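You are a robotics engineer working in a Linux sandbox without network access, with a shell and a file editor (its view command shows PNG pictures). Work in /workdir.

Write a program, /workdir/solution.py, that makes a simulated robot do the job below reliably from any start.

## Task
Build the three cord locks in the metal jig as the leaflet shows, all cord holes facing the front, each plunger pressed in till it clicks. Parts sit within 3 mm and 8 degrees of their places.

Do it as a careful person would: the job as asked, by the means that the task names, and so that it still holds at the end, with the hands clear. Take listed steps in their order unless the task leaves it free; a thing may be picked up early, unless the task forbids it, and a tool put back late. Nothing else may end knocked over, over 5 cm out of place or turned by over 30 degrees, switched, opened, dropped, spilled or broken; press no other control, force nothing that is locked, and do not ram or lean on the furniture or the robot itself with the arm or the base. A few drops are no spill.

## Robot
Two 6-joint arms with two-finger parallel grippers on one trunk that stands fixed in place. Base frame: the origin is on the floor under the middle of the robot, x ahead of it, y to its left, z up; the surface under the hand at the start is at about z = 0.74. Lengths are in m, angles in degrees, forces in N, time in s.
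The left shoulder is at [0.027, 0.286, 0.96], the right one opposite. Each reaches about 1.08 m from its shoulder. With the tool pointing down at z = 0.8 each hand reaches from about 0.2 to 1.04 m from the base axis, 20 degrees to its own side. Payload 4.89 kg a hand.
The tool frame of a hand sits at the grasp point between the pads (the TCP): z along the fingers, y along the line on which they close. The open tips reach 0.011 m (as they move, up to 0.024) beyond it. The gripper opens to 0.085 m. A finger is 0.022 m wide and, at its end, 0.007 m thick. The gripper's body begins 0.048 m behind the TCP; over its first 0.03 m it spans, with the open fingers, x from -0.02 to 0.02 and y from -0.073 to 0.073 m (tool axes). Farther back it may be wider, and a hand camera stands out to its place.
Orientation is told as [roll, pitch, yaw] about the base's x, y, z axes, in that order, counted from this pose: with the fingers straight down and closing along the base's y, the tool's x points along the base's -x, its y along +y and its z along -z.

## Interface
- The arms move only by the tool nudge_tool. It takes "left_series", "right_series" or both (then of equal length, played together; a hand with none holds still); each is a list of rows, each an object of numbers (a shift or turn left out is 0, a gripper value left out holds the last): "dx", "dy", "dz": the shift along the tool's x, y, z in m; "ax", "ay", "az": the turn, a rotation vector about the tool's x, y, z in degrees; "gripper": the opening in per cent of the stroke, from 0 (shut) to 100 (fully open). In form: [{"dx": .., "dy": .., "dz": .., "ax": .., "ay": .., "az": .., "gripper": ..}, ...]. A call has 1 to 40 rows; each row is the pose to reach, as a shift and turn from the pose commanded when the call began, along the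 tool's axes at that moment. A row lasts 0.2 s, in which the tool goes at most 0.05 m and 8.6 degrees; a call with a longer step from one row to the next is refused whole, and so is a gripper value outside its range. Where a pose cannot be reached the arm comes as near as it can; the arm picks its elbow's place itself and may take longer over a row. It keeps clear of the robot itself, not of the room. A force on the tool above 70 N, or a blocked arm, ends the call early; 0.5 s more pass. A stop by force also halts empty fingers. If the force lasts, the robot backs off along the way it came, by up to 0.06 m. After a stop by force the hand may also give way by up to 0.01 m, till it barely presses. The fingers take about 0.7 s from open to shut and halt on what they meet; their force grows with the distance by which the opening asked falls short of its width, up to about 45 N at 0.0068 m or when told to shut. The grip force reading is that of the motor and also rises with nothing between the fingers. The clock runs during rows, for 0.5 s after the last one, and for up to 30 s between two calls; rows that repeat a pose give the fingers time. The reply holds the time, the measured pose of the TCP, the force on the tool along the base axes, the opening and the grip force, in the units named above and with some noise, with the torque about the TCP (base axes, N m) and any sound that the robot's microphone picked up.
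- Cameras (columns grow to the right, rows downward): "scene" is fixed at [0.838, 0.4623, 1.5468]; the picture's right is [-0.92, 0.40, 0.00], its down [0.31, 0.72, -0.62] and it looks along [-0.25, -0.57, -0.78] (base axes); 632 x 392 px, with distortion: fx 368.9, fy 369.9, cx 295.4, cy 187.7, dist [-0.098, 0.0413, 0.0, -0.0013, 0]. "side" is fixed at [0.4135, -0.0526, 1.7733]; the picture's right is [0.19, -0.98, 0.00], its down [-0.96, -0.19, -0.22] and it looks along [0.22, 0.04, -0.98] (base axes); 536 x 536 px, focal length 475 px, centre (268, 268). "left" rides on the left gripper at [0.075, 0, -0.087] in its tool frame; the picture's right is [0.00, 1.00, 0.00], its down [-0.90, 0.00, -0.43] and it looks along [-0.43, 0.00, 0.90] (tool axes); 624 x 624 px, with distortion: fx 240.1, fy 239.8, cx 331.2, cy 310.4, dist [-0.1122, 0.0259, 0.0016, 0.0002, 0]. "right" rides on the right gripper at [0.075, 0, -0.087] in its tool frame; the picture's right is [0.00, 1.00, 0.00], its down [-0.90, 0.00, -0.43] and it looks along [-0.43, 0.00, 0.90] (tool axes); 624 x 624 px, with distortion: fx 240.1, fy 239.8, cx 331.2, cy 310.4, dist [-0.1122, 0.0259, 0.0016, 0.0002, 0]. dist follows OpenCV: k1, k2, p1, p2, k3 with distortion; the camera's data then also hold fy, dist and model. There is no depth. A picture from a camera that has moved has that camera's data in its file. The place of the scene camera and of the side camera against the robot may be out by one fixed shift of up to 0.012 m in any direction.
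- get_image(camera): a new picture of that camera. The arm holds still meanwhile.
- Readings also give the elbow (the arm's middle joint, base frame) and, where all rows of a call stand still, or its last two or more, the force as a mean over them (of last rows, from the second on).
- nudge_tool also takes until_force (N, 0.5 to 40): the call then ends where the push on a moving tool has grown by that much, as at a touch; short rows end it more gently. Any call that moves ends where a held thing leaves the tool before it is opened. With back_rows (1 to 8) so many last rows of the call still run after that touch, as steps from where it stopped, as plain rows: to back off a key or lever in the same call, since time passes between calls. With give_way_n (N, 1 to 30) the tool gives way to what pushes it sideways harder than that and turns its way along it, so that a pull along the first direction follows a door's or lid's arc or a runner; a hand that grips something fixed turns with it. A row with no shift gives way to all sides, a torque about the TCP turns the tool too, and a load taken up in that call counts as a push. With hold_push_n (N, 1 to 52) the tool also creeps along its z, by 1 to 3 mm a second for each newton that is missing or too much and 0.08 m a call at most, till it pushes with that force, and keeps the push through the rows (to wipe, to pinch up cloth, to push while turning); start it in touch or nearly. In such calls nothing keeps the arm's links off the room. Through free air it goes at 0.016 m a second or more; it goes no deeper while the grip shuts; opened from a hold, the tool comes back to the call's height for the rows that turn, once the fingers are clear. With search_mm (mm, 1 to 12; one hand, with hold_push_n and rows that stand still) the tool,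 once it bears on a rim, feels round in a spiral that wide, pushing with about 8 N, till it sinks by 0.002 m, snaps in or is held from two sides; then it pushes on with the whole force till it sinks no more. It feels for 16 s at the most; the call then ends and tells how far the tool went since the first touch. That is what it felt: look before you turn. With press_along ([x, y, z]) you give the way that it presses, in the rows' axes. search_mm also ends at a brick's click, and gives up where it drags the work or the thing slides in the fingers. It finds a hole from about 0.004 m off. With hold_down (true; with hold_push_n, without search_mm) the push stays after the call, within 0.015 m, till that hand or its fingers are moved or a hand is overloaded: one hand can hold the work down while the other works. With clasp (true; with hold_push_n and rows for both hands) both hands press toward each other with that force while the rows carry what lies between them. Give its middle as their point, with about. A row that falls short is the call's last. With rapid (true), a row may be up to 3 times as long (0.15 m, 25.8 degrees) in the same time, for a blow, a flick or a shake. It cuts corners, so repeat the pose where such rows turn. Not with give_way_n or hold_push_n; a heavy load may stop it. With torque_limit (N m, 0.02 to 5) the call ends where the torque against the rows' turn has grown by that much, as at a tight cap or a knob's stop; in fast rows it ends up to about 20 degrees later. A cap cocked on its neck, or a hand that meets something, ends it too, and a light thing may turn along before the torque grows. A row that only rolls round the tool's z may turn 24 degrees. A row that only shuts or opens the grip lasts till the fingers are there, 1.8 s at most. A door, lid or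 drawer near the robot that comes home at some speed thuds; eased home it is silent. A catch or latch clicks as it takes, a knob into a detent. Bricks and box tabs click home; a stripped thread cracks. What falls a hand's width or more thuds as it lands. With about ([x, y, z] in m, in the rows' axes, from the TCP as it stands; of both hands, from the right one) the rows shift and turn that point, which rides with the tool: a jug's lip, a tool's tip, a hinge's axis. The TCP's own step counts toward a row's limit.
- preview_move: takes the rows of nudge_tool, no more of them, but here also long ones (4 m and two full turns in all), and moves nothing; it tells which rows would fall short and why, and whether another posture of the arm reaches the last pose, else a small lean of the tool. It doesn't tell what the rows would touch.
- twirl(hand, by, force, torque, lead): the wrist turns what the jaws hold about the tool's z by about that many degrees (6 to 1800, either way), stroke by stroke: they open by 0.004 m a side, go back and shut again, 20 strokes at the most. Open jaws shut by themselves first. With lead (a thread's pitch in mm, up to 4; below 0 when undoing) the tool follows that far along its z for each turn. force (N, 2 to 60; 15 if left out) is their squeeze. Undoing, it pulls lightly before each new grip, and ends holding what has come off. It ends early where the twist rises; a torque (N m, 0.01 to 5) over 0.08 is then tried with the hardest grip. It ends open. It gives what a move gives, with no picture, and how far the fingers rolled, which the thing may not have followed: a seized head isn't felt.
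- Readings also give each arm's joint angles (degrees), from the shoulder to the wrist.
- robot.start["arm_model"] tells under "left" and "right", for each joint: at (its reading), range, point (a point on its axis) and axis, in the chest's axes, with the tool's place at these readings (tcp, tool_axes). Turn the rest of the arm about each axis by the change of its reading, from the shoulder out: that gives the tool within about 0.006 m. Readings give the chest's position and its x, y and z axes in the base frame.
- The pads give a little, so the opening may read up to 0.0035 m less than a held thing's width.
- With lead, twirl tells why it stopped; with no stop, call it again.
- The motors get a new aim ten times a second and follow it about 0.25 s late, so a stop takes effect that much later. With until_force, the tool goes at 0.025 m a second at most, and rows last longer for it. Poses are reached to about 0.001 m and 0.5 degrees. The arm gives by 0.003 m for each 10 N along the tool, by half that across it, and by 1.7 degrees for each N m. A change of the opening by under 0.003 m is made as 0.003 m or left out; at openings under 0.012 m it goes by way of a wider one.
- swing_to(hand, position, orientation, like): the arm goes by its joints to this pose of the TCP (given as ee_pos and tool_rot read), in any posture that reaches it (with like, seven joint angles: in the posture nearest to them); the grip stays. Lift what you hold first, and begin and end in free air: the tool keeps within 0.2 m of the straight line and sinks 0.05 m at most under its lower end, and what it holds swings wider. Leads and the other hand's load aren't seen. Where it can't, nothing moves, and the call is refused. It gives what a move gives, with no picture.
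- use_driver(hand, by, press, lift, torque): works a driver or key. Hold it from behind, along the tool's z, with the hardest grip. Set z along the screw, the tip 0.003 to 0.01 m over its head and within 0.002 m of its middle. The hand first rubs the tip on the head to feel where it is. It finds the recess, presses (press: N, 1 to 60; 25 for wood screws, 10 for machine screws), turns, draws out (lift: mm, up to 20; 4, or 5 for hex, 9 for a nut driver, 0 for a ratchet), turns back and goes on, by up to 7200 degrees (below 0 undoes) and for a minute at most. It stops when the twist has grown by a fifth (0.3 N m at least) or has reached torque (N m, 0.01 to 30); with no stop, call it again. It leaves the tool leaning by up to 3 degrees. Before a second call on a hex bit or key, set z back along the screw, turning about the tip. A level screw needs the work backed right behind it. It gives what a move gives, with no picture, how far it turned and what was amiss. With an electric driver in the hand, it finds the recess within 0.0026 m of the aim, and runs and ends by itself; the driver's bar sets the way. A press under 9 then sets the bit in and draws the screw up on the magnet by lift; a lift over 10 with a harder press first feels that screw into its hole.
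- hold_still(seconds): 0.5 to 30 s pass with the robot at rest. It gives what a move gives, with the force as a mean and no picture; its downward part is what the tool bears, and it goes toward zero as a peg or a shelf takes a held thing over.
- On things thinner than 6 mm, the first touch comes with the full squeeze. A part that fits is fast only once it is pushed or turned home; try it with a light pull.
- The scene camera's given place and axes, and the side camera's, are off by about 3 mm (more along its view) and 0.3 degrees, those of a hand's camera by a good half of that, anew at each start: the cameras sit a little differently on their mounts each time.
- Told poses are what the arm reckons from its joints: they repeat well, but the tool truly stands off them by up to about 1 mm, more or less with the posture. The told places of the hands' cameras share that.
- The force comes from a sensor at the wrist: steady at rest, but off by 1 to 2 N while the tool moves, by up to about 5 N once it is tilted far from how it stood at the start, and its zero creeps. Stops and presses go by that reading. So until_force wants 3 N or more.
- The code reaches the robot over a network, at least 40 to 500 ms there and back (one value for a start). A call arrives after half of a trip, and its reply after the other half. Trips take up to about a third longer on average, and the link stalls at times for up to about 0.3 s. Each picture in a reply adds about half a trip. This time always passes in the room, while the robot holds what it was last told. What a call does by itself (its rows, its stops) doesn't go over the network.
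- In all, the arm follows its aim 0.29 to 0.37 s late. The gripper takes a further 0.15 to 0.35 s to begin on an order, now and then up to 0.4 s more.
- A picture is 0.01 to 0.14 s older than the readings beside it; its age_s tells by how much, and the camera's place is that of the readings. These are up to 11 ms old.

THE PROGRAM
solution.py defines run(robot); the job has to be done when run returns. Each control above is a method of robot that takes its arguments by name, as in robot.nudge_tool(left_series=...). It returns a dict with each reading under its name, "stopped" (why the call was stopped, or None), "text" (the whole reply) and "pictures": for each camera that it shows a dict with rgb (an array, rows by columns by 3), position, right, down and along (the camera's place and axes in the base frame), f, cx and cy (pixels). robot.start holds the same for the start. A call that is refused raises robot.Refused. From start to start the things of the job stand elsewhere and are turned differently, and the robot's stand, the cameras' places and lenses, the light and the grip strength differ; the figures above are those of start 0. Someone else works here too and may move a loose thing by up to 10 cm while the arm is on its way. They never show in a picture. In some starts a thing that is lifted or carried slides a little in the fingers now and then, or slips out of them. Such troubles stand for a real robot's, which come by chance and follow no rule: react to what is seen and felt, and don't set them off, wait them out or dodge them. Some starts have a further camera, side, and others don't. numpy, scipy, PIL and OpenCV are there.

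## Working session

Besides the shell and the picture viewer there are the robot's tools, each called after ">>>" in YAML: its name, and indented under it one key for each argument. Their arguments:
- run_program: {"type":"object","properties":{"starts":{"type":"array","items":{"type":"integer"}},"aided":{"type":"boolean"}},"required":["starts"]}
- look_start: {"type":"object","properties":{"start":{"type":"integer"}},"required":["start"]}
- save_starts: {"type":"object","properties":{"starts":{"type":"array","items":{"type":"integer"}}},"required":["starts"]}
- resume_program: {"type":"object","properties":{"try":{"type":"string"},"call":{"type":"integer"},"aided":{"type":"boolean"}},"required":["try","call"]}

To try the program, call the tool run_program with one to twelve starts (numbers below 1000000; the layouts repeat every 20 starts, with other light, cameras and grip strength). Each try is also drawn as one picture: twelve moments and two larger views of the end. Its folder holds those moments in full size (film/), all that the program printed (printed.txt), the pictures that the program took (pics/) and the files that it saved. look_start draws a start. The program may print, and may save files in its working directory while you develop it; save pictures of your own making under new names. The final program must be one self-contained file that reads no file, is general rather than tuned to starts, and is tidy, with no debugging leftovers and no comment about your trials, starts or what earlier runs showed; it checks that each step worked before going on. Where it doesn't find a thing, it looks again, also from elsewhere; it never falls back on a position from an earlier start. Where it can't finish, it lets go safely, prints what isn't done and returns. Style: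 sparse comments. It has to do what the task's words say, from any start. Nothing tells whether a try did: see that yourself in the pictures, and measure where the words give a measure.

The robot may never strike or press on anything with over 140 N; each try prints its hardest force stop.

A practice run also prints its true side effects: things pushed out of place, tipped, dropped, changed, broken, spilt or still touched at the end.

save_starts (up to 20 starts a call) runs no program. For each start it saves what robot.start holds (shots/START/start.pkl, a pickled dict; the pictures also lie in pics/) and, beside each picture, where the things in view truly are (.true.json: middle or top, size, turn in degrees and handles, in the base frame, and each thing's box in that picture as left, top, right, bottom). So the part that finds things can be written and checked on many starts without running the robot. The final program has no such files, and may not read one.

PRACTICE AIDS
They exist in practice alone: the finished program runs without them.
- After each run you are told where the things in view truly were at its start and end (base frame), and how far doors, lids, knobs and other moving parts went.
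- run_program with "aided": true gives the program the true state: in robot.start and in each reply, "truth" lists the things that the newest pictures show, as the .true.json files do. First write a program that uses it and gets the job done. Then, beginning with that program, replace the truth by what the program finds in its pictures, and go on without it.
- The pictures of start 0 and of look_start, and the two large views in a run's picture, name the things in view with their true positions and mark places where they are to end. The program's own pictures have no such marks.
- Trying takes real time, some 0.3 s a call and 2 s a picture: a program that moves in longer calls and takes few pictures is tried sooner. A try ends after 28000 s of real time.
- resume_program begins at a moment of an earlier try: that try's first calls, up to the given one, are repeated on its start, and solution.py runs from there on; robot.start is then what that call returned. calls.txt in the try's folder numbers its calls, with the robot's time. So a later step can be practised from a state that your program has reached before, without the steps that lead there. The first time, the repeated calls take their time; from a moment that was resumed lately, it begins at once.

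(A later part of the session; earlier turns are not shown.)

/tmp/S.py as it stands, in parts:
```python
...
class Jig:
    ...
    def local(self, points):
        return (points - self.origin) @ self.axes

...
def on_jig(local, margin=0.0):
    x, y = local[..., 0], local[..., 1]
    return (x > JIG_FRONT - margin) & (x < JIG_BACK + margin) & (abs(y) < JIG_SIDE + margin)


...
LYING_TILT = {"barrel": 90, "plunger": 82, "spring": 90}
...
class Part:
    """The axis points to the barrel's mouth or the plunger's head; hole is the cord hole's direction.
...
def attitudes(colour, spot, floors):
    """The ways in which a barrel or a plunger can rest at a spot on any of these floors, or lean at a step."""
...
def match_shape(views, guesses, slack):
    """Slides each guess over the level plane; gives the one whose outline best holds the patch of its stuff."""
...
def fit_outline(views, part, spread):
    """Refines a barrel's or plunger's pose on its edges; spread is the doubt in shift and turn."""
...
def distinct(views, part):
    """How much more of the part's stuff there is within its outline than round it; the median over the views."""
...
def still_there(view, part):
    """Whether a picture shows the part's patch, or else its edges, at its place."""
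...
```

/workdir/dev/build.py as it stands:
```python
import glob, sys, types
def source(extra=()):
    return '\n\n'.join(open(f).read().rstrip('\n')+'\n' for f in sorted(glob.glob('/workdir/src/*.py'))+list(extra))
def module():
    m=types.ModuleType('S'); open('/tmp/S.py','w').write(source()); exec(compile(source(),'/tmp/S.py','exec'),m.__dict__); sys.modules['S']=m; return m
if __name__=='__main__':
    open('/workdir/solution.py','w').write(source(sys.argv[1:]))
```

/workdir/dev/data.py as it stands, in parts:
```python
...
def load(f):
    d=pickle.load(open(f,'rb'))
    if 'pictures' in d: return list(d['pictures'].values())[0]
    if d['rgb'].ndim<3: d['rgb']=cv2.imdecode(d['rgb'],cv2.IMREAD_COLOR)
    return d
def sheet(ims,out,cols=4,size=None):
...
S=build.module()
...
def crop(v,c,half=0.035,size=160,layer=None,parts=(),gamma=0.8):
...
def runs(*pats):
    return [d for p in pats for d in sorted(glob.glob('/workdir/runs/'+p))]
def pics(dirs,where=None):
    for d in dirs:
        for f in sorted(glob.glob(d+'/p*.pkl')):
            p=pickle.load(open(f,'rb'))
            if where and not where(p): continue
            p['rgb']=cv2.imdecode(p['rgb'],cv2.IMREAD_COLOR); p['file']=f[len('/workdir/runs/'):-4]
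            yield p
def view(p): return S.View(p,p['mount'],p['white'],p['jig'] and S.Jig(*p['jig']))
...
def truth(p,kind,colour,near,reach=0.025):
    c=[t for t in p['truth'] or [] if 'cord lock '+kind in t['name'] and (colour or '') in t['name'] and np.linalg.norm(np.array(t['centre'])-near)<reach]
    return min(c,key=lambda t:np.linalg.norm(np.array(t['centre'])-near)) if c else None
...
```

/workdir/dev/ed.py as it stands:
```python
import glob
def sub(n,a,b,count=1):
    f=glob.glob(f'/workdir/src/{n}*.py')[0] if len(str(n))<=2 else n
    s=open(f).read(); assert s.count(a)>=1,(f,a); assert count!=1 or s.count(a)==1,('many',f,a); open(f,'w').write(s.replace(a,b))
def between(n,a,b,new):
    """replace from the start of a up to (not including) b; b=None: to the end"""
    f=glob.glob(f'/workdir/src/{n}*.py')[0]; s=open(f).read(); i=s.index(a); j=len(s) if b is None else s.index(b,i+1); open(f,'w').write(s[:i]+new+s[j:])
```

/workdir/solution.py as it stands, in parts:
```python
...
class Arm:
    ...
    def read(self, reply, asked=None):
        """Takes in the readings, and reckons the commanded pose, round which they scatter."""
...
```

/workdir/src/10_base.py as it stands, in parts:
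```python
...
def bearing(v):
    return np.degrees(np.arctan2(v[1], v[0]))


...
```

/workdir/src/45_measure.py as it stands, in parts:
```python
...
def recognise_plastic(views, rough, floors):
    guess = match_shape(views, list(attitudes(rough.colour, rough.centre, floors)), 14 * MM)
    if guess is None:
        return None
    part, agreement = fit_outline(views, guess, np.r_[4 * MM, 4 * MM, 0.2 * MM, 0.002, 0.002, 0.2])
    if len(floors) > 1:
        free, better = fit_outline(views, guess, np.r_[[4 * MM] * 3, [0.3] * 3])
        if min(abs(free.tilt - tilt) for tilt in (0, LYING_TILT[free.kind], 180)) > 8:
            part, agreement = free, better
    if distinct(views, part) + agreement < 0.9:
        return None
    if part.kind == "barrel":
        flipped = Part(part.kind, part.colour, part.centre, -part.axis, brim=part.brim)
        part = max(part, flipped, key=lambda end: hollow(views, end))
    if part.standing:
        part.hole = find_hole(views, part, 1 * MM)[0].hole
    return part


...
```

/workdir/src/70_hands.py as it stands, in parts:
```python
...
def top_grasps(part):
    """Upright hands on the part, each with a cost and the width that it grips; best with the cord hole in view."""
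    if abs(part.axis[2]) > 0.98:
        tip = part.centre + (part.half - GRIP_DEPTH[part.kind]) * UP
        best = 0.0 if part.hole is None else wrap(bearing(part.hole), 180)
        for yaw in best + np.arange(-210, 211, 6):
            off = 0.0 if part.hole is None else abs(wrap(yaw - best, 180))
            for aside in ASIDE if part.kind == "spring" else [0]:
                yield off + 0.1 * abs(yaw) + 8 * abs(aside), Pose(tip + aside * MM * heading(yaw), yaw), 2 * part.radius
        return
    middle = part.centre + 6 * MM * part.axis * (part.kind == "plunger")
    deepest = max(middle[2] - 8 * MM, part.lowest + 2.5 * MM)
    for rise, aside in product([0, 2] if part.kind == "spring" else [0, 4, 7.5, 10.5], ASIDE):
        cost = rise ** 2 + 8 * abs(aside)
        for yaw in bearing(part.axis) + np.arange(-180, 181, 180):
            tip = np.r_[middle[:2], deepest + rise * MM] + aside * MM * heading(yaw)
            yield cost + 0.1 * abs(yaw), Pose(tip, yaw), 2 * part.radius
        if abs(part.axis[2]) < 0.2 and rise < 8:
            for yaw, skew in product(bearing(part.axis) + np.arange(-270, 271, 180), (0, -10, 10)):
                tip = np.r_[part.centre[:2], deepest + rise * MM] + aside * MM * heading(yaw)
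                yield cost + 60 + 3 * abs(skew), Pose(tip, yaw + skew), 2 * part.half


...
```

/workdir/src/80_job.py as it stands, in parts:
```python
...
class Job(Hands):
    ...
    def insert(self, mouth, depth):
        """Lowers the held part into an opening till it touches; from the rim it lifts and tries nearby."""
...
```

>>> run_program:
  starts: [158,160,161,162,163,164]
  aided: true

```text
start 158: the program ran to its end; ended at 1101 s after 548 calls; force stops 0; side effects: none; picture: runs/022_start158/film.png
truly, at the start (base frame, m): red cord lock barrel middle [0.519, -0.001, 0.756], turned 82.0 degrees; cord lock spring middle [0.475, 0.072, 0.747], turned -7.0 degrees; black cord lock barrel middle [0.667, 0.062, 0.756], turned -76.0 degrees; cord lock spring middle [0.443, -0.173, 0.747], turned -56.0 degrees; teal cord lock barrel middle [0.422, 0.071, 0.756], turned 118.0 degrees; cord lock spring middle [0.549, -0.132, 0.747], turned 123.0 degrees; red cord lock plunger middle [0.746, -0.145, 0.749], turned 54.0 degrees; black cord lock plunger middle [0.552, -0.259, 0.763], turned -85.0 degrees; teal cord lock plunger middle [0.611, -0.254, 0.763], turned -85.0 degrees; spring block middle [0.609, -0.226, 0.746], turned -85.0 degrees; brass bag foot middle [0.56, -0.34, 0.754], turned -90.0 degrees; brass bag foot middle [0.63, -0.34, 0.754], turned -90.0 degrees; brass bag foot middle [0.56, -0.4, 0.754], turned -90.0 degrees; brass bag foot middle [0.63, -0.4, 0.754], turned -90.0 degrees; barrel block middle [0.62, 0.205, 0.746], turned -90.0 degrees; red bottom panel middle [0.66, -0.57, 0.755], turned -90.0 degrees
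truly, at the end (base frame, m): red cord lock barrel middle [0.596, 0.081, 0.761], turned 90.0 degrees; black cord lock barrel middle [0.596, 0.02, 0.761], turned -91.0 degrees; teal cord lock barrel middle [0.597, -0.039, 0.761], turned 90.0 degrees; cord lock spring middle [0.597, -0.039, 0.756], turned 129.0 degrees; red cord lock plunger middle [0.596, 0.081, 0.778], turned 90.0 degrees; black cord lock plunger middle [0.596, 0.02, 0.778], turned -90.0 degrees; teal cord lock plunger middle [0.597, -0.039, 0.778], turned -91.0 degrees; brass bag foot middle [0.56, -0.4, 0.754], turned -90.0 degrees; brass bag foot middle [0.56, -0.34, 0.754], turned -90.0 degrees; brass bag foot middle [0.63, -0.4, 0.754], turned -90.0 degrees; brass bag foot middle [0.63, -0.34, 0.754], turned -90.0 degrees; red bottom panel middle [0.66, -0.57, 0.755], turned -90.0 degrees; spring block middle [0.609, -0.226, 0.746], turned -85.0 degrees; panel rest middle [0.705, -0.57, 0.747], turned -90.0 degrees; barrel block middle [0.62, 0.205, 0.746], turned -90.0 degrees; bottom stiffener middle [0.747, -0.57, 0.756], turned -90.0 degrees
FAULT drop teal barrel [531. 220. 800.] p42
At the teal lock's barrel, the teal barrel slipped out of the fingers.
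FAULT drop red plunger [505. -85. 777.] p93
At the red lock's plunger, the red plunger slipped out of the fingers.
FAULT weak press p116
FAULT drop black plunger [ 551. -259.  798.] p122
At the black lock's plunger, the black plunger slipped out of the fingers.
FAULT drop teal plunger [ 610. -238.  784.] p155
At the teal lock's plunger, the teal plunger slipped out of the fingers.
FAULT weak press p175
All three cord locks are built.

start 160: the program ran to its end; ended at 1766 s after 869 calls; force stops 0; side effects: none; picture: runs/022_start160/film.png
truly, at the start (base frame, m): red cord lock barrel middle [0.778, 0.236, 0.756], turned 4.0 degrees; cord lock spring middle [0.608, -0.072, 0.747], turned 43.0 degrees; black cord lock barrel middle [0.827, -0.121, 0.756], turned -96.0 degrees; cord lock spring middle [0.757, -0.147, 0.747], turned -4.0 degrees; teal cord lock barrel middle [0.555, -0.122, 0.756], turned 24.0 degrees; cord lock spring middle [0.547, 0.04, 0.747], turned -76.0 degrees; red cord lock plunger middle [0.787, -0.342, 0.763], turned -84.0 degrees; black cord lock plunger middle [0.668, -0.354, 0.763], turned -84.0 degrees; teal cord lock plunger middle [0.727, -0.348, 0.763], turned -84.0 degrees; barrel block middle [0.72, 0.105, 0.746], turned -90.0 degrees; brass bag foot middle [0.66, -0.44, 0.754], turned -90.0 degrees; spring block middle [0.725, -0.321, 0.746], turned -84.0 degrees; brass bag foot middle [0.73, -0.44, 0.754], turned -90.0 degrees; brass bag foot middle [0.66, -0.5, 0.754], turned -90.0 degrees; brass bag foot middle [0.73, -0.5, 0.754], turned -90.0 degrees; leaflet middle [0.978, 0.031, 0.873], turned -96.0 degrees
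truly, at the end (base frame, m): red cord lock barrel middle [0.697, -0.019, 0.761], turned 91.0 degrees; cord lock spring middle [0.697, -0.019, 0.756], turned 41.0 degrees; black cord lock barrel middle [0.696, -0.08, 0.761], turned -90.0 degrees; cord lock spring middle [0.696, -0.139, 0.756], turned -8.0 degrees; teal cord lock barrel middle [0.697, -0.139, 0.761], turned 91.0 degrees; cord lock spring middle [0.696, -0.08, 0.756], turned -87.0 degrees; red cord lock plunger middle [0.697, -0.019, 0.778], turned -89.0 degrees; black cord lock plunger middle [0.696, -0.08, 0.778], turned -91.0 degrees; teal cord lock plunger middle [0.697, -0.139, 0.778], turned -90.0 degrees; brass bag foot middle [0.66, -0.44, 0.754], turned -90.0 degrees; brass bag foot middle [0.66, -0.5, 0.754], turned -90.0 degrees; brass bag foot middle [0.73, -0.44, 0.754], turned -90.0 degrees; brass bag foot middle [0.73, -0.5, 0.754], turned -90.0 degrees; spring block middle [0.725, -0.32, 0.746], turned -84.0 degrees
FAULT drop spring [644. 135. 800.] p48
At the red lock's spring, the spring slipped out of the fingers.
At the red lock's spring, the spring slipped out of the fingers.
At the red lock's spring, the spring slipped out of the fingers.
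FAULT drop spring [ 771. -285.  800.] p117
At the black lock's spring, the spring slipped out of the fingers.
FAULT drop spring [ 709. -268.  800.] p150
At the teal lock's spring, the spring slipped out of the fingers.
At the teal lock's spring, the spring slipped out of the fingers.
FAULT weak press p197
FAULT drop black plunger [ 669. -350.  782.] p203
At the black lock's plunger, the black plunger slipped out of the fingers.
FAULT weak press p230
FAULT drop teal plunger [ 726. -339.  790.] p236
At the teal lock's plunger, the teal plunger slipped out of the fingers.
At the teal lock's plunger, the teal plunger slipped out of the fingers.
FAULT weak press p286
All three cord locks are built.

start 161: the program ran to its end; ended at 1181 s after 611 calls; force stops 0; side effects: none; picture: runs/022_start161/film.png
truly, at the start (base frame, m): red cord lock barrel middle [0.5, 0.011, 0.756], turned 16.0 degrees; cord lock spring middle [0.499, -0.32, 0.747], turned 135.0 degrees; black cord lock barrel middle [0.72, 0.012, 0.756], turned 139.0 degrees; cord lock spring middle [0.747, -0.068, 0.747], turned -101.0 degrees; teal cord lock barrel middle [0.704, -0.058, 0.756], turned -31.0 degrees; cord lock spring middle [0.554, -0.301, 0.747], turned -14.0 degrees; red cord lock plunger middle [0.734, -0.26, 0.763], turned -95.0 degrees; black cord lock plunger middle [0.614, -0.249, 0.763], turned -95.0 degrees; teal cord lock plunger middle [0.674, -0.254, 0.763], turned -95.0 degrees; brass bag foot middle [0.61, -0.39, 0.754], turned -90.0 degrees; brass bag foot middle [0.61, -0.45, 0.754], turned -90.0 degrees; brass bag foot middle [0.68, -0.39, 0.754], turned -90.0 degrees; barrel block middle [0.67, 0.155, 0.746], turned -90.0 degrees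; spring block middle [0.677, -0.226, 0.746], turned -95.0 degrees; brass bag foot middle [0.68, -0.45, 0.754], turned -90.0 degrees; leaflet middle [0.918, 0.079, 0.873], turned -92.0 degrees
truly, at the end (base frame, m): red cord lock barrel middle [0.647, 0.031, 0.761], turned 91.0 degrees; cord lock spring middle [0.647, 0.031, 0.756], turned 135.0 degrees; black cord lock barrel middle [0.647, -0.03, 0.761], turned 92.0 degrees; cord lock spring middle [0.647, -0.029, 0.756], turned -109.0 degrees; teal cord lock barrel middle [0.647, -0.089, 0.761], turned -90.0 degrees; cord lock spring middle [0.647, -0.089, 0.756], turned -9.0 degrees; red cord lock plunger middle [0.647, 0.031, 0.778], turned -89.0 degrees; black cord lock plunger middle [0.647, -0.03, 0.778], turned -91.0 degrees; teal cord lock plunger middle [0.647, -0.089, 0.778], turned 89.0 degrees; brass bag foot middle [0.61, -0.45, 0.754], turned -90.0 degrees; brass bag foot middle [0.61, -0.39, 0.754], turned -90.0 degrees; brass bag foot middle [0.68, -0.45, 0.754], turned -90.0 degrees; brass bag foot middle [0.68, -0.39, 0.754], turned -90.0 degrees; red bottom panel middle [0.71, -0.62, 0.755], turned -90.0 degrees; spring block middle [0.677, -0.226, 0.746], turned -95.0 degrees; panel rest middle [0.755, -0.62, 0.747], turned -90.0 degrees
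FAULT weak press p71
FAULT drop black plunger [ 615. -245.  792.] p77
At the black lock's plunger, the black plunger slipped out of the fingers.
At the black lock's plunger, the black plunger slipped out of the fingers.
FAULT weak press p122
At the teal lock's plunger, the teal plunger slipped out of the fingers.
At the teal lock's plunger, no loose teal plunger was found.
At the teal lock's plunger, no loose teal plunger was found.
At the teal lock's plunger, no loose teal plunger was found.
FAULT weak press p207
All three cord locks are built.

start 162: the program ran to its end; ended at 1497 s after 751 calls; force stops 0; side effects: none; picture: runs/022_start162/film.png
truly, at the start (base frame, m): red cord lock barrel middle [0.729, 0.079, 0.756], turned 120.0 degrees; cord lock spring middle [0.77, -0.088, 0.747], turned -65.0 degrees; black cord lock barrel middle [0.693, 0.17, 0.756], turned -147.0 degrees; cord lock spring middle [0.74, -0.014, 0.747], turned 1.0 degrees; teal cord lock barrel middle [0.717, 0.348, 0.756], turned -20.0 degrees; cord lock spring middle [0.478, -0.196, 0.747], turned -57.0 degrees; red cord lock plunger middle [0.861, -0.117, 0.749], turned -18.0 degrees; black cord lock plunger middle [0.563, -0.156, 0.763], turned -87.0 degrees; teal cord lock plunger middle [0.623, -0.152, 0.763], turned -87.0 degrees; spring block middle [0.621, -0.124, 0.746], turned -87.0 degrees; brass bag foot middle [0.61, -0.29, 0.754], turned -90.0 degrees; brass bag foot middle [0.68, -0.29, 0.754], turned -90.0 degrees; brass bag foot middle [0.61, -0.35, 0.754], turned -90.0 degrees; brass bag foot middle [0.68, -0.35, 0.754], turned -90.0 degrees; barrel block middle [0.67, 0.255, 0.746], turned -90.0 degrees; leaflet middle [0.928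, 0.154, 0.873], turned -101.0 degrees
truly, at the end (base frame, m): red cord lock barrel middle [0.645, 0.129, 0.761], turned 90.0 degrees; black cord lock barrel middle [0.645, 0.069, 0.761], turned -90.0 degrees; teal cord lock barrel middle [0.646, 0.011, 0.761], turned -90.0 degrees; cord lock spring middle [0.647, 0.011, 0.756], turned -33.0 degrees; red cord lock plunger middle [0.645, 0.129, 0.778], turned -89.0 degrees; black cord lock plunger middle [0.645, 0.069, 0.778], turned -89.0 degrees; teal cord lock plunger middle [0.646, 0.011, 0.778], turned -90.0 degrees; brass bag foot middle [0.61, -0.35, 0.754], turned -90.0 degrees; brass bag foot middle [0.61, -0.29, 0.754], turned -90.0 degrees; brass bag foot middle [0.68, -0.35, 0.754], turned -90.0 degrees; red bottom panel middle [0.71, -0.52, 0.755], turned -90.0 degrees; brass bag foot middle [0.68, -0.29, 0.754], turned -90.0 degrees; barrel block middle [0.67, 0.255, 0.746], turned -90.0 degrees; panel rest middle [0.755, -0.52, 0.747], turned -90.0 degrees; bottom stiffener middle [0.797, -0.52, 0.756], turned -90.0 degrees; spring block middle [0.621, -0.124, 0.746], turned -87.0 degrees
FAULT drop black barrel [743. 230. 800.] p35
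At the black lock's barrel, the black barrel slipped out of the fingers.
FAULT drop teal barrel [653. 270. 799.] p60
At the teal lock's barrel, the teal barrel slipped out of the fingers.
FAULT drop spring [ 553. -122.  799.] p92
At the red lock's spring, the spring slipped out of the fingers.
FAULT drop spring [ 703. -160.  799.] p119
At the black lock's spring, the spring slipped out of the fingers.
FAULT drop spring [ 530. -120.  801.] p154
At the teal lock's spring, the spring slipped out of the fingers.
FAULT drop black plunger [ 567. -144.  789.] p194
At the black lock's plunger, the black plunger slipped out of the fingers.
FAULT weak press p221
FAULT drop teal plunger [ 624. -140.  782.] p227
At the teal lock's plunger, the teal plunger slipped out of the fingers.
FAULT weak press p246
All three cord locks are built.

start 163: the program ran to its end; ended at 1041 s after 529 calls; force stops 0; side effects: none; picture: runs/022_start163/film.png
truly, at the start (base frame, m): red cord lock barrel middle [0.586, 0.084, 0.756], turned 151.0 degrees; cord lock spring middle [0.902, 0.137, 0.747], turned 157.0 degrees; black cord lock barrel middle [0.814, 0.106, 0.756], turned 70.0 degrees; cord lock spring middle [0.681, 0.207, 0.747], turned 79.0 degrees; teal cord lock barrel middle [0.85, 0.032, 0.756], turned 97.0 degrees; cord lock spring middle [0.67, 0.082, 0.747], turned 100.0 degrees; red cord lock plunger middle [0.891, -0.153, 0.763], turned -59.0 degrees; black cord lock plunger middle [0.787, -0.214, 0.763], turned -59.0 degrees; teal cord lock plunger middle [0.839, -0.183, 0.763], turned -59.0 degrees; brass bag foot middle [0.71, -0.35, 0.754], turned -90.0 degrees; brass bag foot middle [0.71, -0.29, 0.754], turned -90.0 degrees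; brass bag foot middle [0.78, -0.35, 0.754], turned -90.0 degrees; barrel block middle [0.77, 0.255, 0.746], turned -90.0 degrees; brass bag foot middle [0.78, -0.29, 0.754], turned -90.0 degrees; red bottom panel middle [0.81, -0.52, 0.755], turned -90.0 degrees; spring block middle [0.825, -0.159, 0.746], turned -59.0 degrees
truly, at the end (base frame, m): red cord lock barrel middle [0.747, 0.13, 0.761], turned 90.0 degrees; cord lock spring middle [0.747, 0.01, 0.756], turned 161.0 degrees; black cord lock barrel middle [0.747, 0.071, 0.761], turned 90.0 degrees; teal cord lock barrel middle [0.747, 0.011, 0.761], turned 90.0 degrees; red cord lock plunger middle [0.747, 0.13, 0.778], turned 89.0 degrees; black cord lock plunger middle [0.747, 0.071, 0.778], turned -91.0 degrees; teal cord lock plunger middle [0.747, 0.011, 0.778], turned -91.0 degrees; brass bag foot middle [0.71, -0.35, 0.754], turned -90.0 degrees; brass bag foot middle [0.71, -0.29, 0.754], turned -90.0 degrees; brass bag foot middle [0.78, -0.35, 0.754], turned -90.0 degrees; red bottom panel middle [0.81, -0.52, 0.755], turned -90.0 degrees; brass bag foot middle [0.78, -0.29, 0.754], turned -90.0 degrees
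FAULT drop black barrel [834. 232. 801.] p35
At the black lock's barrel, the black barrel slipped out of the fingers.
FAULT drop red plunger [ 890. -150.  801.] p85
At the red lock's plunger, the red plunger slipped out of the fingers.
FAULT weak press p112
FAULT drop black plunger [ 787. -206.  799.] p118
At the black lock's plunger, the black plunger slipped out of the fingers.
FAULT drop teal plunger [ 832. -167.  802.] p151
At the teal lock's plunger, the teal plunger slipped out of the fingers.
FAULT weak press p170
All three cord locks are built.

start 164: the program ran to its end; ended at 835 s after 418 calls; force stops 0; side effects: none; picture: runs/022_start164/film.png
truly, at the start (base frame, m): red cord lock barrel middle [0.626, 0.151, 0.756], turned 34.0 degrees; cord lock spring middle [0.595, -0.137, 0.747], turned 37.0 degrees; black cord lock barrel middle [0.704, 0.32, 0.756], turned 109.0 degrees; cord lock spring middle [0.575, 0.081, 0.747], turned -29.0 degrees; teal cord lock barrel middle [0.801, 0.321, 0.756], turned -174.0 degrees; cord lock spring middle [0.778, 0.022, 0.747], turned -68.0 degrees; red cord lock plunger middle [0.874, -0.14, 0.749], turned -47.0 degrees; black cord lock plunger middle [0.654, -0.147, 0.763], turned -93.0 degrees; teal cord lock plunger middle [0.713, -0.151, 0.763], turned -93.0 degrees; spring block middle [0.715, -0.123, 0.746], turned -93.0 degrees; brass bag foot middle [0.66, -0.29, 0.754], turned -90.0 degrees; brass bag foot middle [0.73, -0.29, 0.754], turned -90.0 degrees; barrel block middle [0.72, 0.255, 0.746], turned -90.0 degrees; brass bag foot middle [0.66, -0.35, 0.754], turned -90.0 degrees; brass bag foot middle [0.73, -0.35, 0.754], turned -90.0 degrees
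truly, at the end (base frame, m): red cord lock barrel middle [0.697, 0.13, 0.761], turned 91.0 degrees; cord lock spring middle [0.697, 0.01, 0.756], turned 61.0 degrees; black cord lock barrel middle [0.697, 0.07, 0.761], turned 90.0 degrees; cord lock spring middle [0.697, 0.131, 0.756], turned -25.0 degrees; teal cord lock barrel middle [0.697, 0.011, 0.761], turned -88.0 degrees; cord lock spring middle [0.697, 0.07, 0.756], turned -70.0 degrees; red cord lock plunger middle [0.697, 0.13, 0.778], turned -91.0 degrees; black cord lock plunger middle [0.697, 0.07, 0.778], turned 89.0 degrees; teal cord lock plunger middle [0.697, 0.011, 0.778], turned -91.0 degrees; brass bag foot middle [0.66, -0.35, 0.754], turned -90.0 degrees; brass bag foot middle [0.73, -0.35, 0.754], turned -90.0 degrees; red bottom panel middle [0.76, -0.52, 0.755], turned -90.0 degrees; brass bag foot middle [0.73, -0.29, 0.754], turned -90.0 degrees; barrel block middle [0.72, 0.255, 0.746], turned -90.0 degrees; panel rest middle [0.805, -0.52, 0.747], turned -90.0 degrees
FAULT weak press p72
FAULT drop black plunger [ 654. -146.  796.] p78
At the black lock's plunger, the black plunger slipped out of the fingers.
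FAULT drop teal plunger [ 713. -142.  790.] p111
At the teal lock's plunger, the teal plunger slipped out of the fingers.
FAULT weak press p131
All three cord locks are built.
```

```bash
cd /workdir && export OMP_NUM_THREADS=1 OPENBLAS_NUM_THREADS=1; grep -n -B2 "left the tool" runs/022_start160/log.txt runs/022_start161/log.txt | cut -c17-200; grep "IDENT\|INSPECT" runs/022_start161/log.txt | grep teal | tail -14 | cut -c1-150; python - <<'EOF' 2>&1 | tail -12
import sys; sys.path.insert(0,'/workdir/dev')
from data import *
last=None
for p in pics(['/workdir/runs/022_start161'],lambda p:p['step']==('plunger','teal')):
    t=[(t['centre'],t['tilt'],t['yaw']) for t in p['truth'] if 'teal cord lock plunger' in t['name']]
    if t and t!=last: print(p['file'],t); last=t
EOF
```

```text
0/log.txt-131- 365.2 p66 l grip<grasp<pick<fetch rows3 held=None tip [607.9 -72.6 747.3] yaw 0.0 lean -0.2 err [-0.1 -0.2  0.5] w 12.2 F [ 0.7 -0.1  0.8]   
0/log.txt-132- 366.4 p66 l follow<rise<line_up<fetch rows2 held=spring tip [608.  -72.3 761.9] yaw 0.0 lean -0.1 err [-0.   0.2 -0.1] w 12.2 F [ 0.3 -0.6 -0.5]   
0/log.txt:133: 368.7 p66 l follow<travel<_travel2<line_up rows10 held=spring tip [687.7 -24.3 793.6] yaw 0.0 lean -0.2 err [-7.5 -4.3  0.3] w 8.0 F [-0.1 -0.5  0.1]  stopped in row 9 (

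0/log.txt-175- 491.8 p87 r grip<grasp<pick<fetch rows3 held=None tip [575.9 -39.5 746.3] yaw 0.0 lean -0.1 err [ 0.4  0.3 -0.2] w 11.8 F [0.3 0.1 0.8]   
0/log.txt-176- 493.0 p87 r follow<rise<line_up<fetch rows2 held=spring tip [575.6 -39.8 761.5] yaw 0.0 lean -0.1 err [-0.  -0.1  0.1] w 11.8 F [ 0.2  0.2 -0.2]   
0/log.txt:177: 495.3 p87 r follow<travel<_travel2<line_up rows11 held=spring tip [675.8 -22.2 792.8] yaw 0.1 lean -0.0 err [-20.7  -3.1   0.5] w 7.2 F [ 0.5 -0.3  0.5]  stopped in row 

0/log.txt-360- 975.2 p168 r grip<grasp<pick<stand_up rows3 held=None tip [ 707.2 -264.   759. ] yaw -0.2 lean 0.1 err [-0.4 -0.2  0.3] w 11.8 F [0.  0.  0.2]   
0/log.txt-361- 976.4 p168 r follow<rise<put_down<stand_up rows2 held=spring tip [ 707.4 -263.8  774.1] yaw -0.2 lean -0.0 err [-0.1  0.1  0.3] w 11.8 F [-0.3 -0.3  0.3]   
0/log.txt:362: 977.9 p168 r follow<travel<_travel2<put_down rows14 held=spring tip [ 687.  -257.6  787.4] yaw -0.2 lean -0.1 err [111.8 -37.9  28.4] w 8.0 F [-0.1  0.2  0.4]  stopped i

0/log.txt-601-1596.8 p262 r grip<grasp<pick<fetch rows3 held=None tip [ 554.2 -318.6  758.5] yaw 70.3 lean 0.1 err [-0.1 -0.2 -0.6] w 19.8 F [ 0.4  0.7 -0.2]   
0/log.txt-602-1598.0 p262 r follow<rise<line_up<fetch rows2 held=teal plunger tip [ 554.3 -318.5  774. ] yaw 70.3 lean 0.1 err [ 0.  -0.1  0.1] w 19.8 F [ 0.4  0.8 -0.4]   
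0/log.txt:603:1600.3 p262 r follow<travel<_travel2<line_up rows18 held=teal plunger tip [ 589.3 -274.   807.2] yaw 52.8 lean 0.1 err [-107.  -134.4    2. ] w 0.0 F [ 0.2  0.9 -0.5]  st

1/log.txt-228- 541.0 p95 r grip<grasp<pick<stand_up rows3 held=None tip [ 613.4 -351.5  748.8] yaw -7.6 lean -0.0 err [-0.   0.  -0.4] w 19.1 F [0.  0.6 0.1]   
1/log.txt-229- 542.1 p95 r follow<rise<put_down<stand_up rows2 held=black plunger tip [ 613.8 -351.4  764.1] yaw -7.6 lean 0.1 err [0.4 0.1 0. ] w 13.3 F [-0.1 -0.6 -0.5]   
1/log.txt:230: 542.6 p95 r follow<travel<_travel2<put_down rows15 held=black plunger tip [ 613.7 -351.7  764.7] yaw -7.6 lean 0.1 err [114.4 -85.2   3.5] w 0.0 F [ 0.1 -0.6 -0.4]  stop

1/log.txt-314- 755.2 p128 r grip<grasp<pick<fetch rows3 held=None tip [ 675.1 -255.3  766.4] yaw -4.8 lean -0.1 err [ 0.3 -0.1 -0.3] w 19.5 F [-0.6  0.1  0.3]   
1/log.txt-315- 756.3 p128 r follow<rise<line_up<fetch rows2 held=teal plunger tip [ 674.9 -255.5  781.6] yaw -4.8 lean -0.1 err [-0.  -0.3  0. ] w 19.5 F [-0.5  0.3 -0.5]   
1/log.txt:316: 758.7 p128 r follow<travel<_travel2<line_up rows14 held=teal plunger tip [ 662.3 -177.9  806.5] yaw -2.7 lean -0.1 err [ 14.9 -87.4   1.2] w 0.0 F [-0.5  0.6  0.5]  stop
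INSPECT p142 teal plunger -> None
IDENT p145 teal plunger -> None
INSPECT p159 teal plunger -> None
IDENT p162 teal plunger -> None
INSPECT p176 teal plunger -> None
IDENT p179 teal plunger -> None
INSPECT p193 teal plunger -> None
IDENT p196 teal plunger -> ('teal plunger', array([ 731.5, -216.4,  758.3]), 82, False)
IDENT p197 teal plunger -> ('teal plunger', array([ 730.5, -214.5,  760.3]), 82, False)
IDENT p200 teal plunger -> ('teal plunger', array([ 528.3, -130.7,  748.5]), 82, False)
IDENT p201 teal plunger -> ('teal plunger', array([ 528.3, -130.6,  748.5]), 82, False)
IDENT p204 teal plunger -> ('teal plunger', array([ 528.3, -131.9,  754.4]), 0, 131)
IDENT p205 teal plunger -> ('teal plunger', array([ 528.3, -131.9,  754.4]), 0, 131)
INSPECT p209 teal plunger -> (array([  0.9, -59.5,   5. ]), np.float64(-0.1))
022_start161/p125 [([0.674, -0.254, 0.763], 0, -95.0)]
022_start161/p129 [([0.729, -0.214, 0.76], 77, 115.0)]
022_start161/p198 [([0.527, -0.13, 0.749], 82, 78.0)]
022_start161/p202 [([0.528, -0.131, 0.755], 0, 41.0)]
022_start161/p206 [([0.646, -0.09, 0.802], 0, 72.0)]
022_start161/p207 [([0.646, -0.09, 0.802], 0, 89.0)]
022_start161/p208 [([0.647, -0.089, 0.778], 0, 89.0)]
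```

```bash
cd /workdir && export OMP_NUM_THREADS=1 OPENBLAS_NUM_THREADS=1; cat > /tmp/a.py <<'EOF'
import sys; sys.path.insert(0,'/workdir/dev')
from data import *
MM=1e-3
d='/workdir/runs/022_start161'
c=np.array([0.729,-0.214,0.76]); ims=[]
for ns in ((143,144,145),(160,161,162),(177,178,179),(194,195,196)):
    P=[load(d+'/p%03d.pkl'%n) for n in ns]; vs=[view(p) for p in P]; T=P[0]['jig'][0][2]-0.016
    rough=S.Part(*P[0]['rough']); fl=np.array([(0,0),(0.012,0),(0.012,0.004)])+[T,0]
    for f in (fl,fl[1:]):
        g=S.match_shape(vs,list(S.attitudes('teal',rough.centre,f)),14*MM)
        a,ag=S.fit_outline(vs,g,np.r_[4*MM,4*MM,0.2*MM,0.002,0.002,0.2]); b,bg=S.fit_outline(vs,g,np.r_[[4*MM]*3,[0.3]*3])
        print(ns[0],rough.kind,rough.centre*1e3,'guess',g.kind,g.centre*1e3,round(g.tilt),round(S.bearing(g.axis)),'fix %.2f %.2f'%(ag,S.distinct(vs,a)),S.still_there(vs[-1],a),'free',b.centre*1e3,round(b.tilt),'%.2f %.2f'%(bg,S.distinct(vs,b)),S.still_there(vs[-1],b))
    if ns[0]==143: ims+=[crop(v,c,0.04,300,parts=[a]) for v in vs]+[crop(vs[-1],c,0.04,300,layer='teal')]
q=[load(d+'/p%03d.pkl'%n) for n in (93,94,95)]
print(q[-1]['rough'],[(t['centre'],t['tilt'],t['yaw']) for t in q[-1]['truth'] if 'black cord lock plunger' in t['name']])
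ims+=[crop(view(p),np.array([0.6134,-0.3515,0.75]),0.06,300,parts=[S.Part(*q[-1]['rough'])]) for p in q]
sheet(ims,'v/show.png',4)
EOF
python /tmp/a.py 2>&1 | tail -12; sed -n 222,228p runs/022_start161/log.txt | cut -c1-170
```

```text
143 plunger [ 731.41 -216.29  756.92] guess plunger [ 729.41 -214.29  760.78] 82 -120 fix 0.67 0.96 True free [ 730.04 -215.02  760.17] 75 0.91 1.00 True
143 plunger [ 731.41 -216.29  756.92] guess plunger [ 732.41 -215.29  756.78] 82 -120 fix 0.67 0.96 False free [ 730.05 -214.99  760.17] 75 0.91 1.00 True
160 plunger [ 731.41 -216.29  756.92] guess plunger [ 729.41 -214.29  760.78] 82 -120 fix 0.70 0.93 True free [ 730.03 -215.17  760.16] 75 0.92 1.00 True
160 plunger [ 731.41 -216.29  756.92] guess plunger [ 732.41 -216.29  756.78] 82 -120 fix 0.67 0.95 False free [ 730.05 -215.15  760.15] 75 0.91 1.00 True
177 plunger [ 731.91 -215.29  756.92] guess plunger [ 731.91 -216.29  756.78] 82 -120 fix 0.68 0.92 False free [ 730.11 -215.28  760.08] 75 0.93 1.00 True
177 plunger [ 731.91 -215.29  756.92] guess plunger [ 731.91 -216.29  756.78] 82 -120 fix 0.68 0.92 False free [ 730.11 -215.28  760.08] 75 0.93 1.00 True
194 plunger [ 731.91 -216.29  756.92] guess plunger [ 731.91 -216.29  756.78] 82 -120 fix 0.68 0.94 True free [ 730.21 -215.13  760.06] 75 0.94 1.00 True
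194 plunger [ 731.91 -216.29  756.92] guess plunger [ 731.91 -216.29  756.78] 82 -120 fix 0.68 0.94 True free [ 730.21 -215.13  760.06] 75 0.94 1.00 True
('plunger', 'black', array([ 0.62, -0.35,  0.75]), array([-0.99,  0.  ,  0.14])) [([0.62, -0.352, 0.749], 82, -110.0)]
IDENT p94 black plunger -> ('black plunger', array([ 621.7, -352.6,  748.4]), 82, False)
 532.0 p94 r follow<travel<_travel2<approach rows15 held=None tip [ 612.9 -351.4  784.8] yaw -7.6 lean 0.1 err [-0.4  0.1  0.4] w 85.0 F [ 0.3  0.2 -0.3]   
IDENT p95 black plunger -> ('black plunger', array([ 621.8, -352.6,  748.4]), 82, False)
 533.9 p95 r follow<pick<stand_up<fetch rows2 held=None tip [ 612.9 -351.4  784.8] yaw -7.6 lean 0.1 err [-0.5  0.1  0.3] w 85.0 F [ 0.2  0.1 -0.3]   
 535.9 p95 r grip<grasp<pick<stand_up rows3 held=None tip [ 613.2 -351.7  784.7] yaw -7.6 lean -0.0 err [-0.1 -0.2  0.1] w 27.7 F [0.  0.2 0.2]   
 539.2 p95 r feel_down<_feel2<grasp<pick rows13 held=None tip [ 613.4 -351.6  748.9] yaw -7.6 lean -0.0 err [-0.  -0.1 -0.5] w 27.7 F [-0.2  0.7 -0.1] {'until_force': 6.0
 541.0 p95 r grip<grasp<pick<stand_up rows3 held=None tip [ 613.4 -351.5  748.8] yaw -7.6 lean -0.0 err [-0.   0.  -0.4] w 19.1 F [0.  0.6 0.1]   
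```

View /workdir/v/show.png

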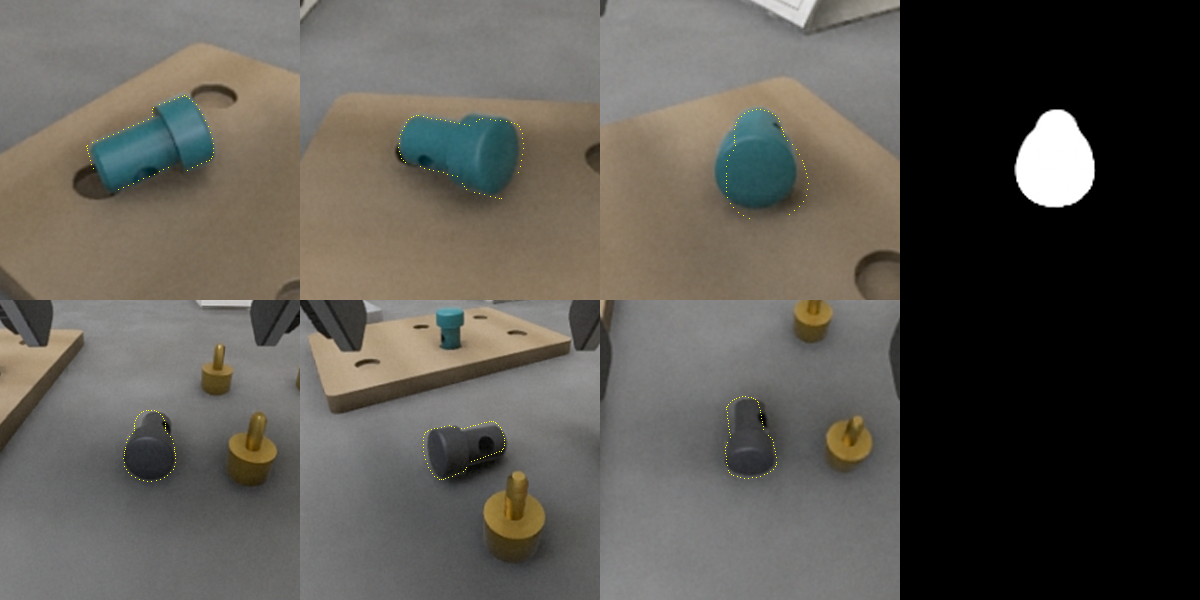

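```bash
cd /workdir && export OMP_NUM_THREADS=1 OPENBLAS_NUM_THREADS=1; python - <<'EOF'
import sys; sys.path.insert(0,'/workdir/dev')
from ed import *
sub(45,'''        if min(abs(free.tilt - tilt) for tilt in (0, LYING_TILT[free.kind], 180)) > 8:
''','''        if min(abs(free.tilt - tilt) for tilt in (0, LYING_TILT[free.kind], 180)) > 8 or better > agreement + 0.15:
''')
sub(70,'[0, 4, 7.5, 10.5]','[0, 4, 6, 7.5, 10.5]')
EOF
cat > dev/t_free.py <<'EOF'
import sys; sys.path.insert(0,'/workdir/dev')
from data import *
MM=1e-3; n=0; sw=0
for d in runs(*sys.argv[1:]):
    files=sorted(glob.glob(d+'/p*.pkl')); P=[pickle.load(open(f,'rb')) for f in files]
    for i,p in enumerate(P):
        if not (p['where'][0]=='pick' and p['rough'][0]!='spring' and all('examine' in q['where'] for q in P[i-3:i])): continue
        k,c,cen,ax=p['rough']; t=truth(p,k,c,cen,0.012); T=p['jig'][0][2]-0.016
        if not t or t['foot_top_z'][0]<0.744: continue
        vs=[view(dict(q,rgb=cv2.imdecode(q['rgb'],cv2.IMREAD_COLOR))) for q in P[i-3:i+1]]
        onjig=S.on_jig(vs[0].jig.local(cen),0.01)
        fl=np.array([(0,0),(0.016,0),(0.016,0.011)] if onjig else [(0.012,0),(0.012,0.004)])+[T,0]
        g=S.match_shape(vs,list(S.attitudes(c,cen,fl)),14*MM)
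        a,ag=S.fit_outline(vs,g,np.r_[4*MM,4*MM,0.2*MM,0.002,0.002,0.2]); b,bg=S.fit_outline(vs,g,np.r_[[4*MM]*3,[0.3]*3]); n+=1
        if bg>ag+0.15 and min(abs(b.tilt-x) for x in (0,S.LYING_TILT[b.kind],180))<=8:
            print(files[i][14:-4],c,k,t['tilt'],'fix',(a.centre-t['centre'])*1e3,round(a.tilt),'%.2f'%ag,'free',(b.centre-t['centre'])*1e3,round(b.tilt),'%.2f'%bg)
print(n)
EOF
timeout 560 python dev/t_free.py '02[012]*' '018*' '016*' 2>&1 | tail -30
```

```text
021_start157/p153 red plunger 79 fix [-0.59  0.76  0.  ] 82 0.77 free [-0.53  0.32 -0.13] 77 0.92
021_start158/p140 black plunger 78 fix [-0.12 -0.92 -1.44] 82 0.65 free [-0.8  -0.5   0.08] 78 0.82
022_start161/p197 teal plunger 77 fix [ 1.47 -0.47  0.25] 82 0.71 free [ 1.32 -1.04  0.04] 75 0.96
018_start146/p185 teal plunger 82 fix [-0.22  0.04 -1.98] 82 0.60 free [-0.64  0.26 -0.87] 79 0.82
89
```

```bash
cd /workdir && python dev/build.py dev/hook.py dev/fault.py && python -c "import ast;ast.parse(open('solution.py').read())"
```

```text
(no output)
```

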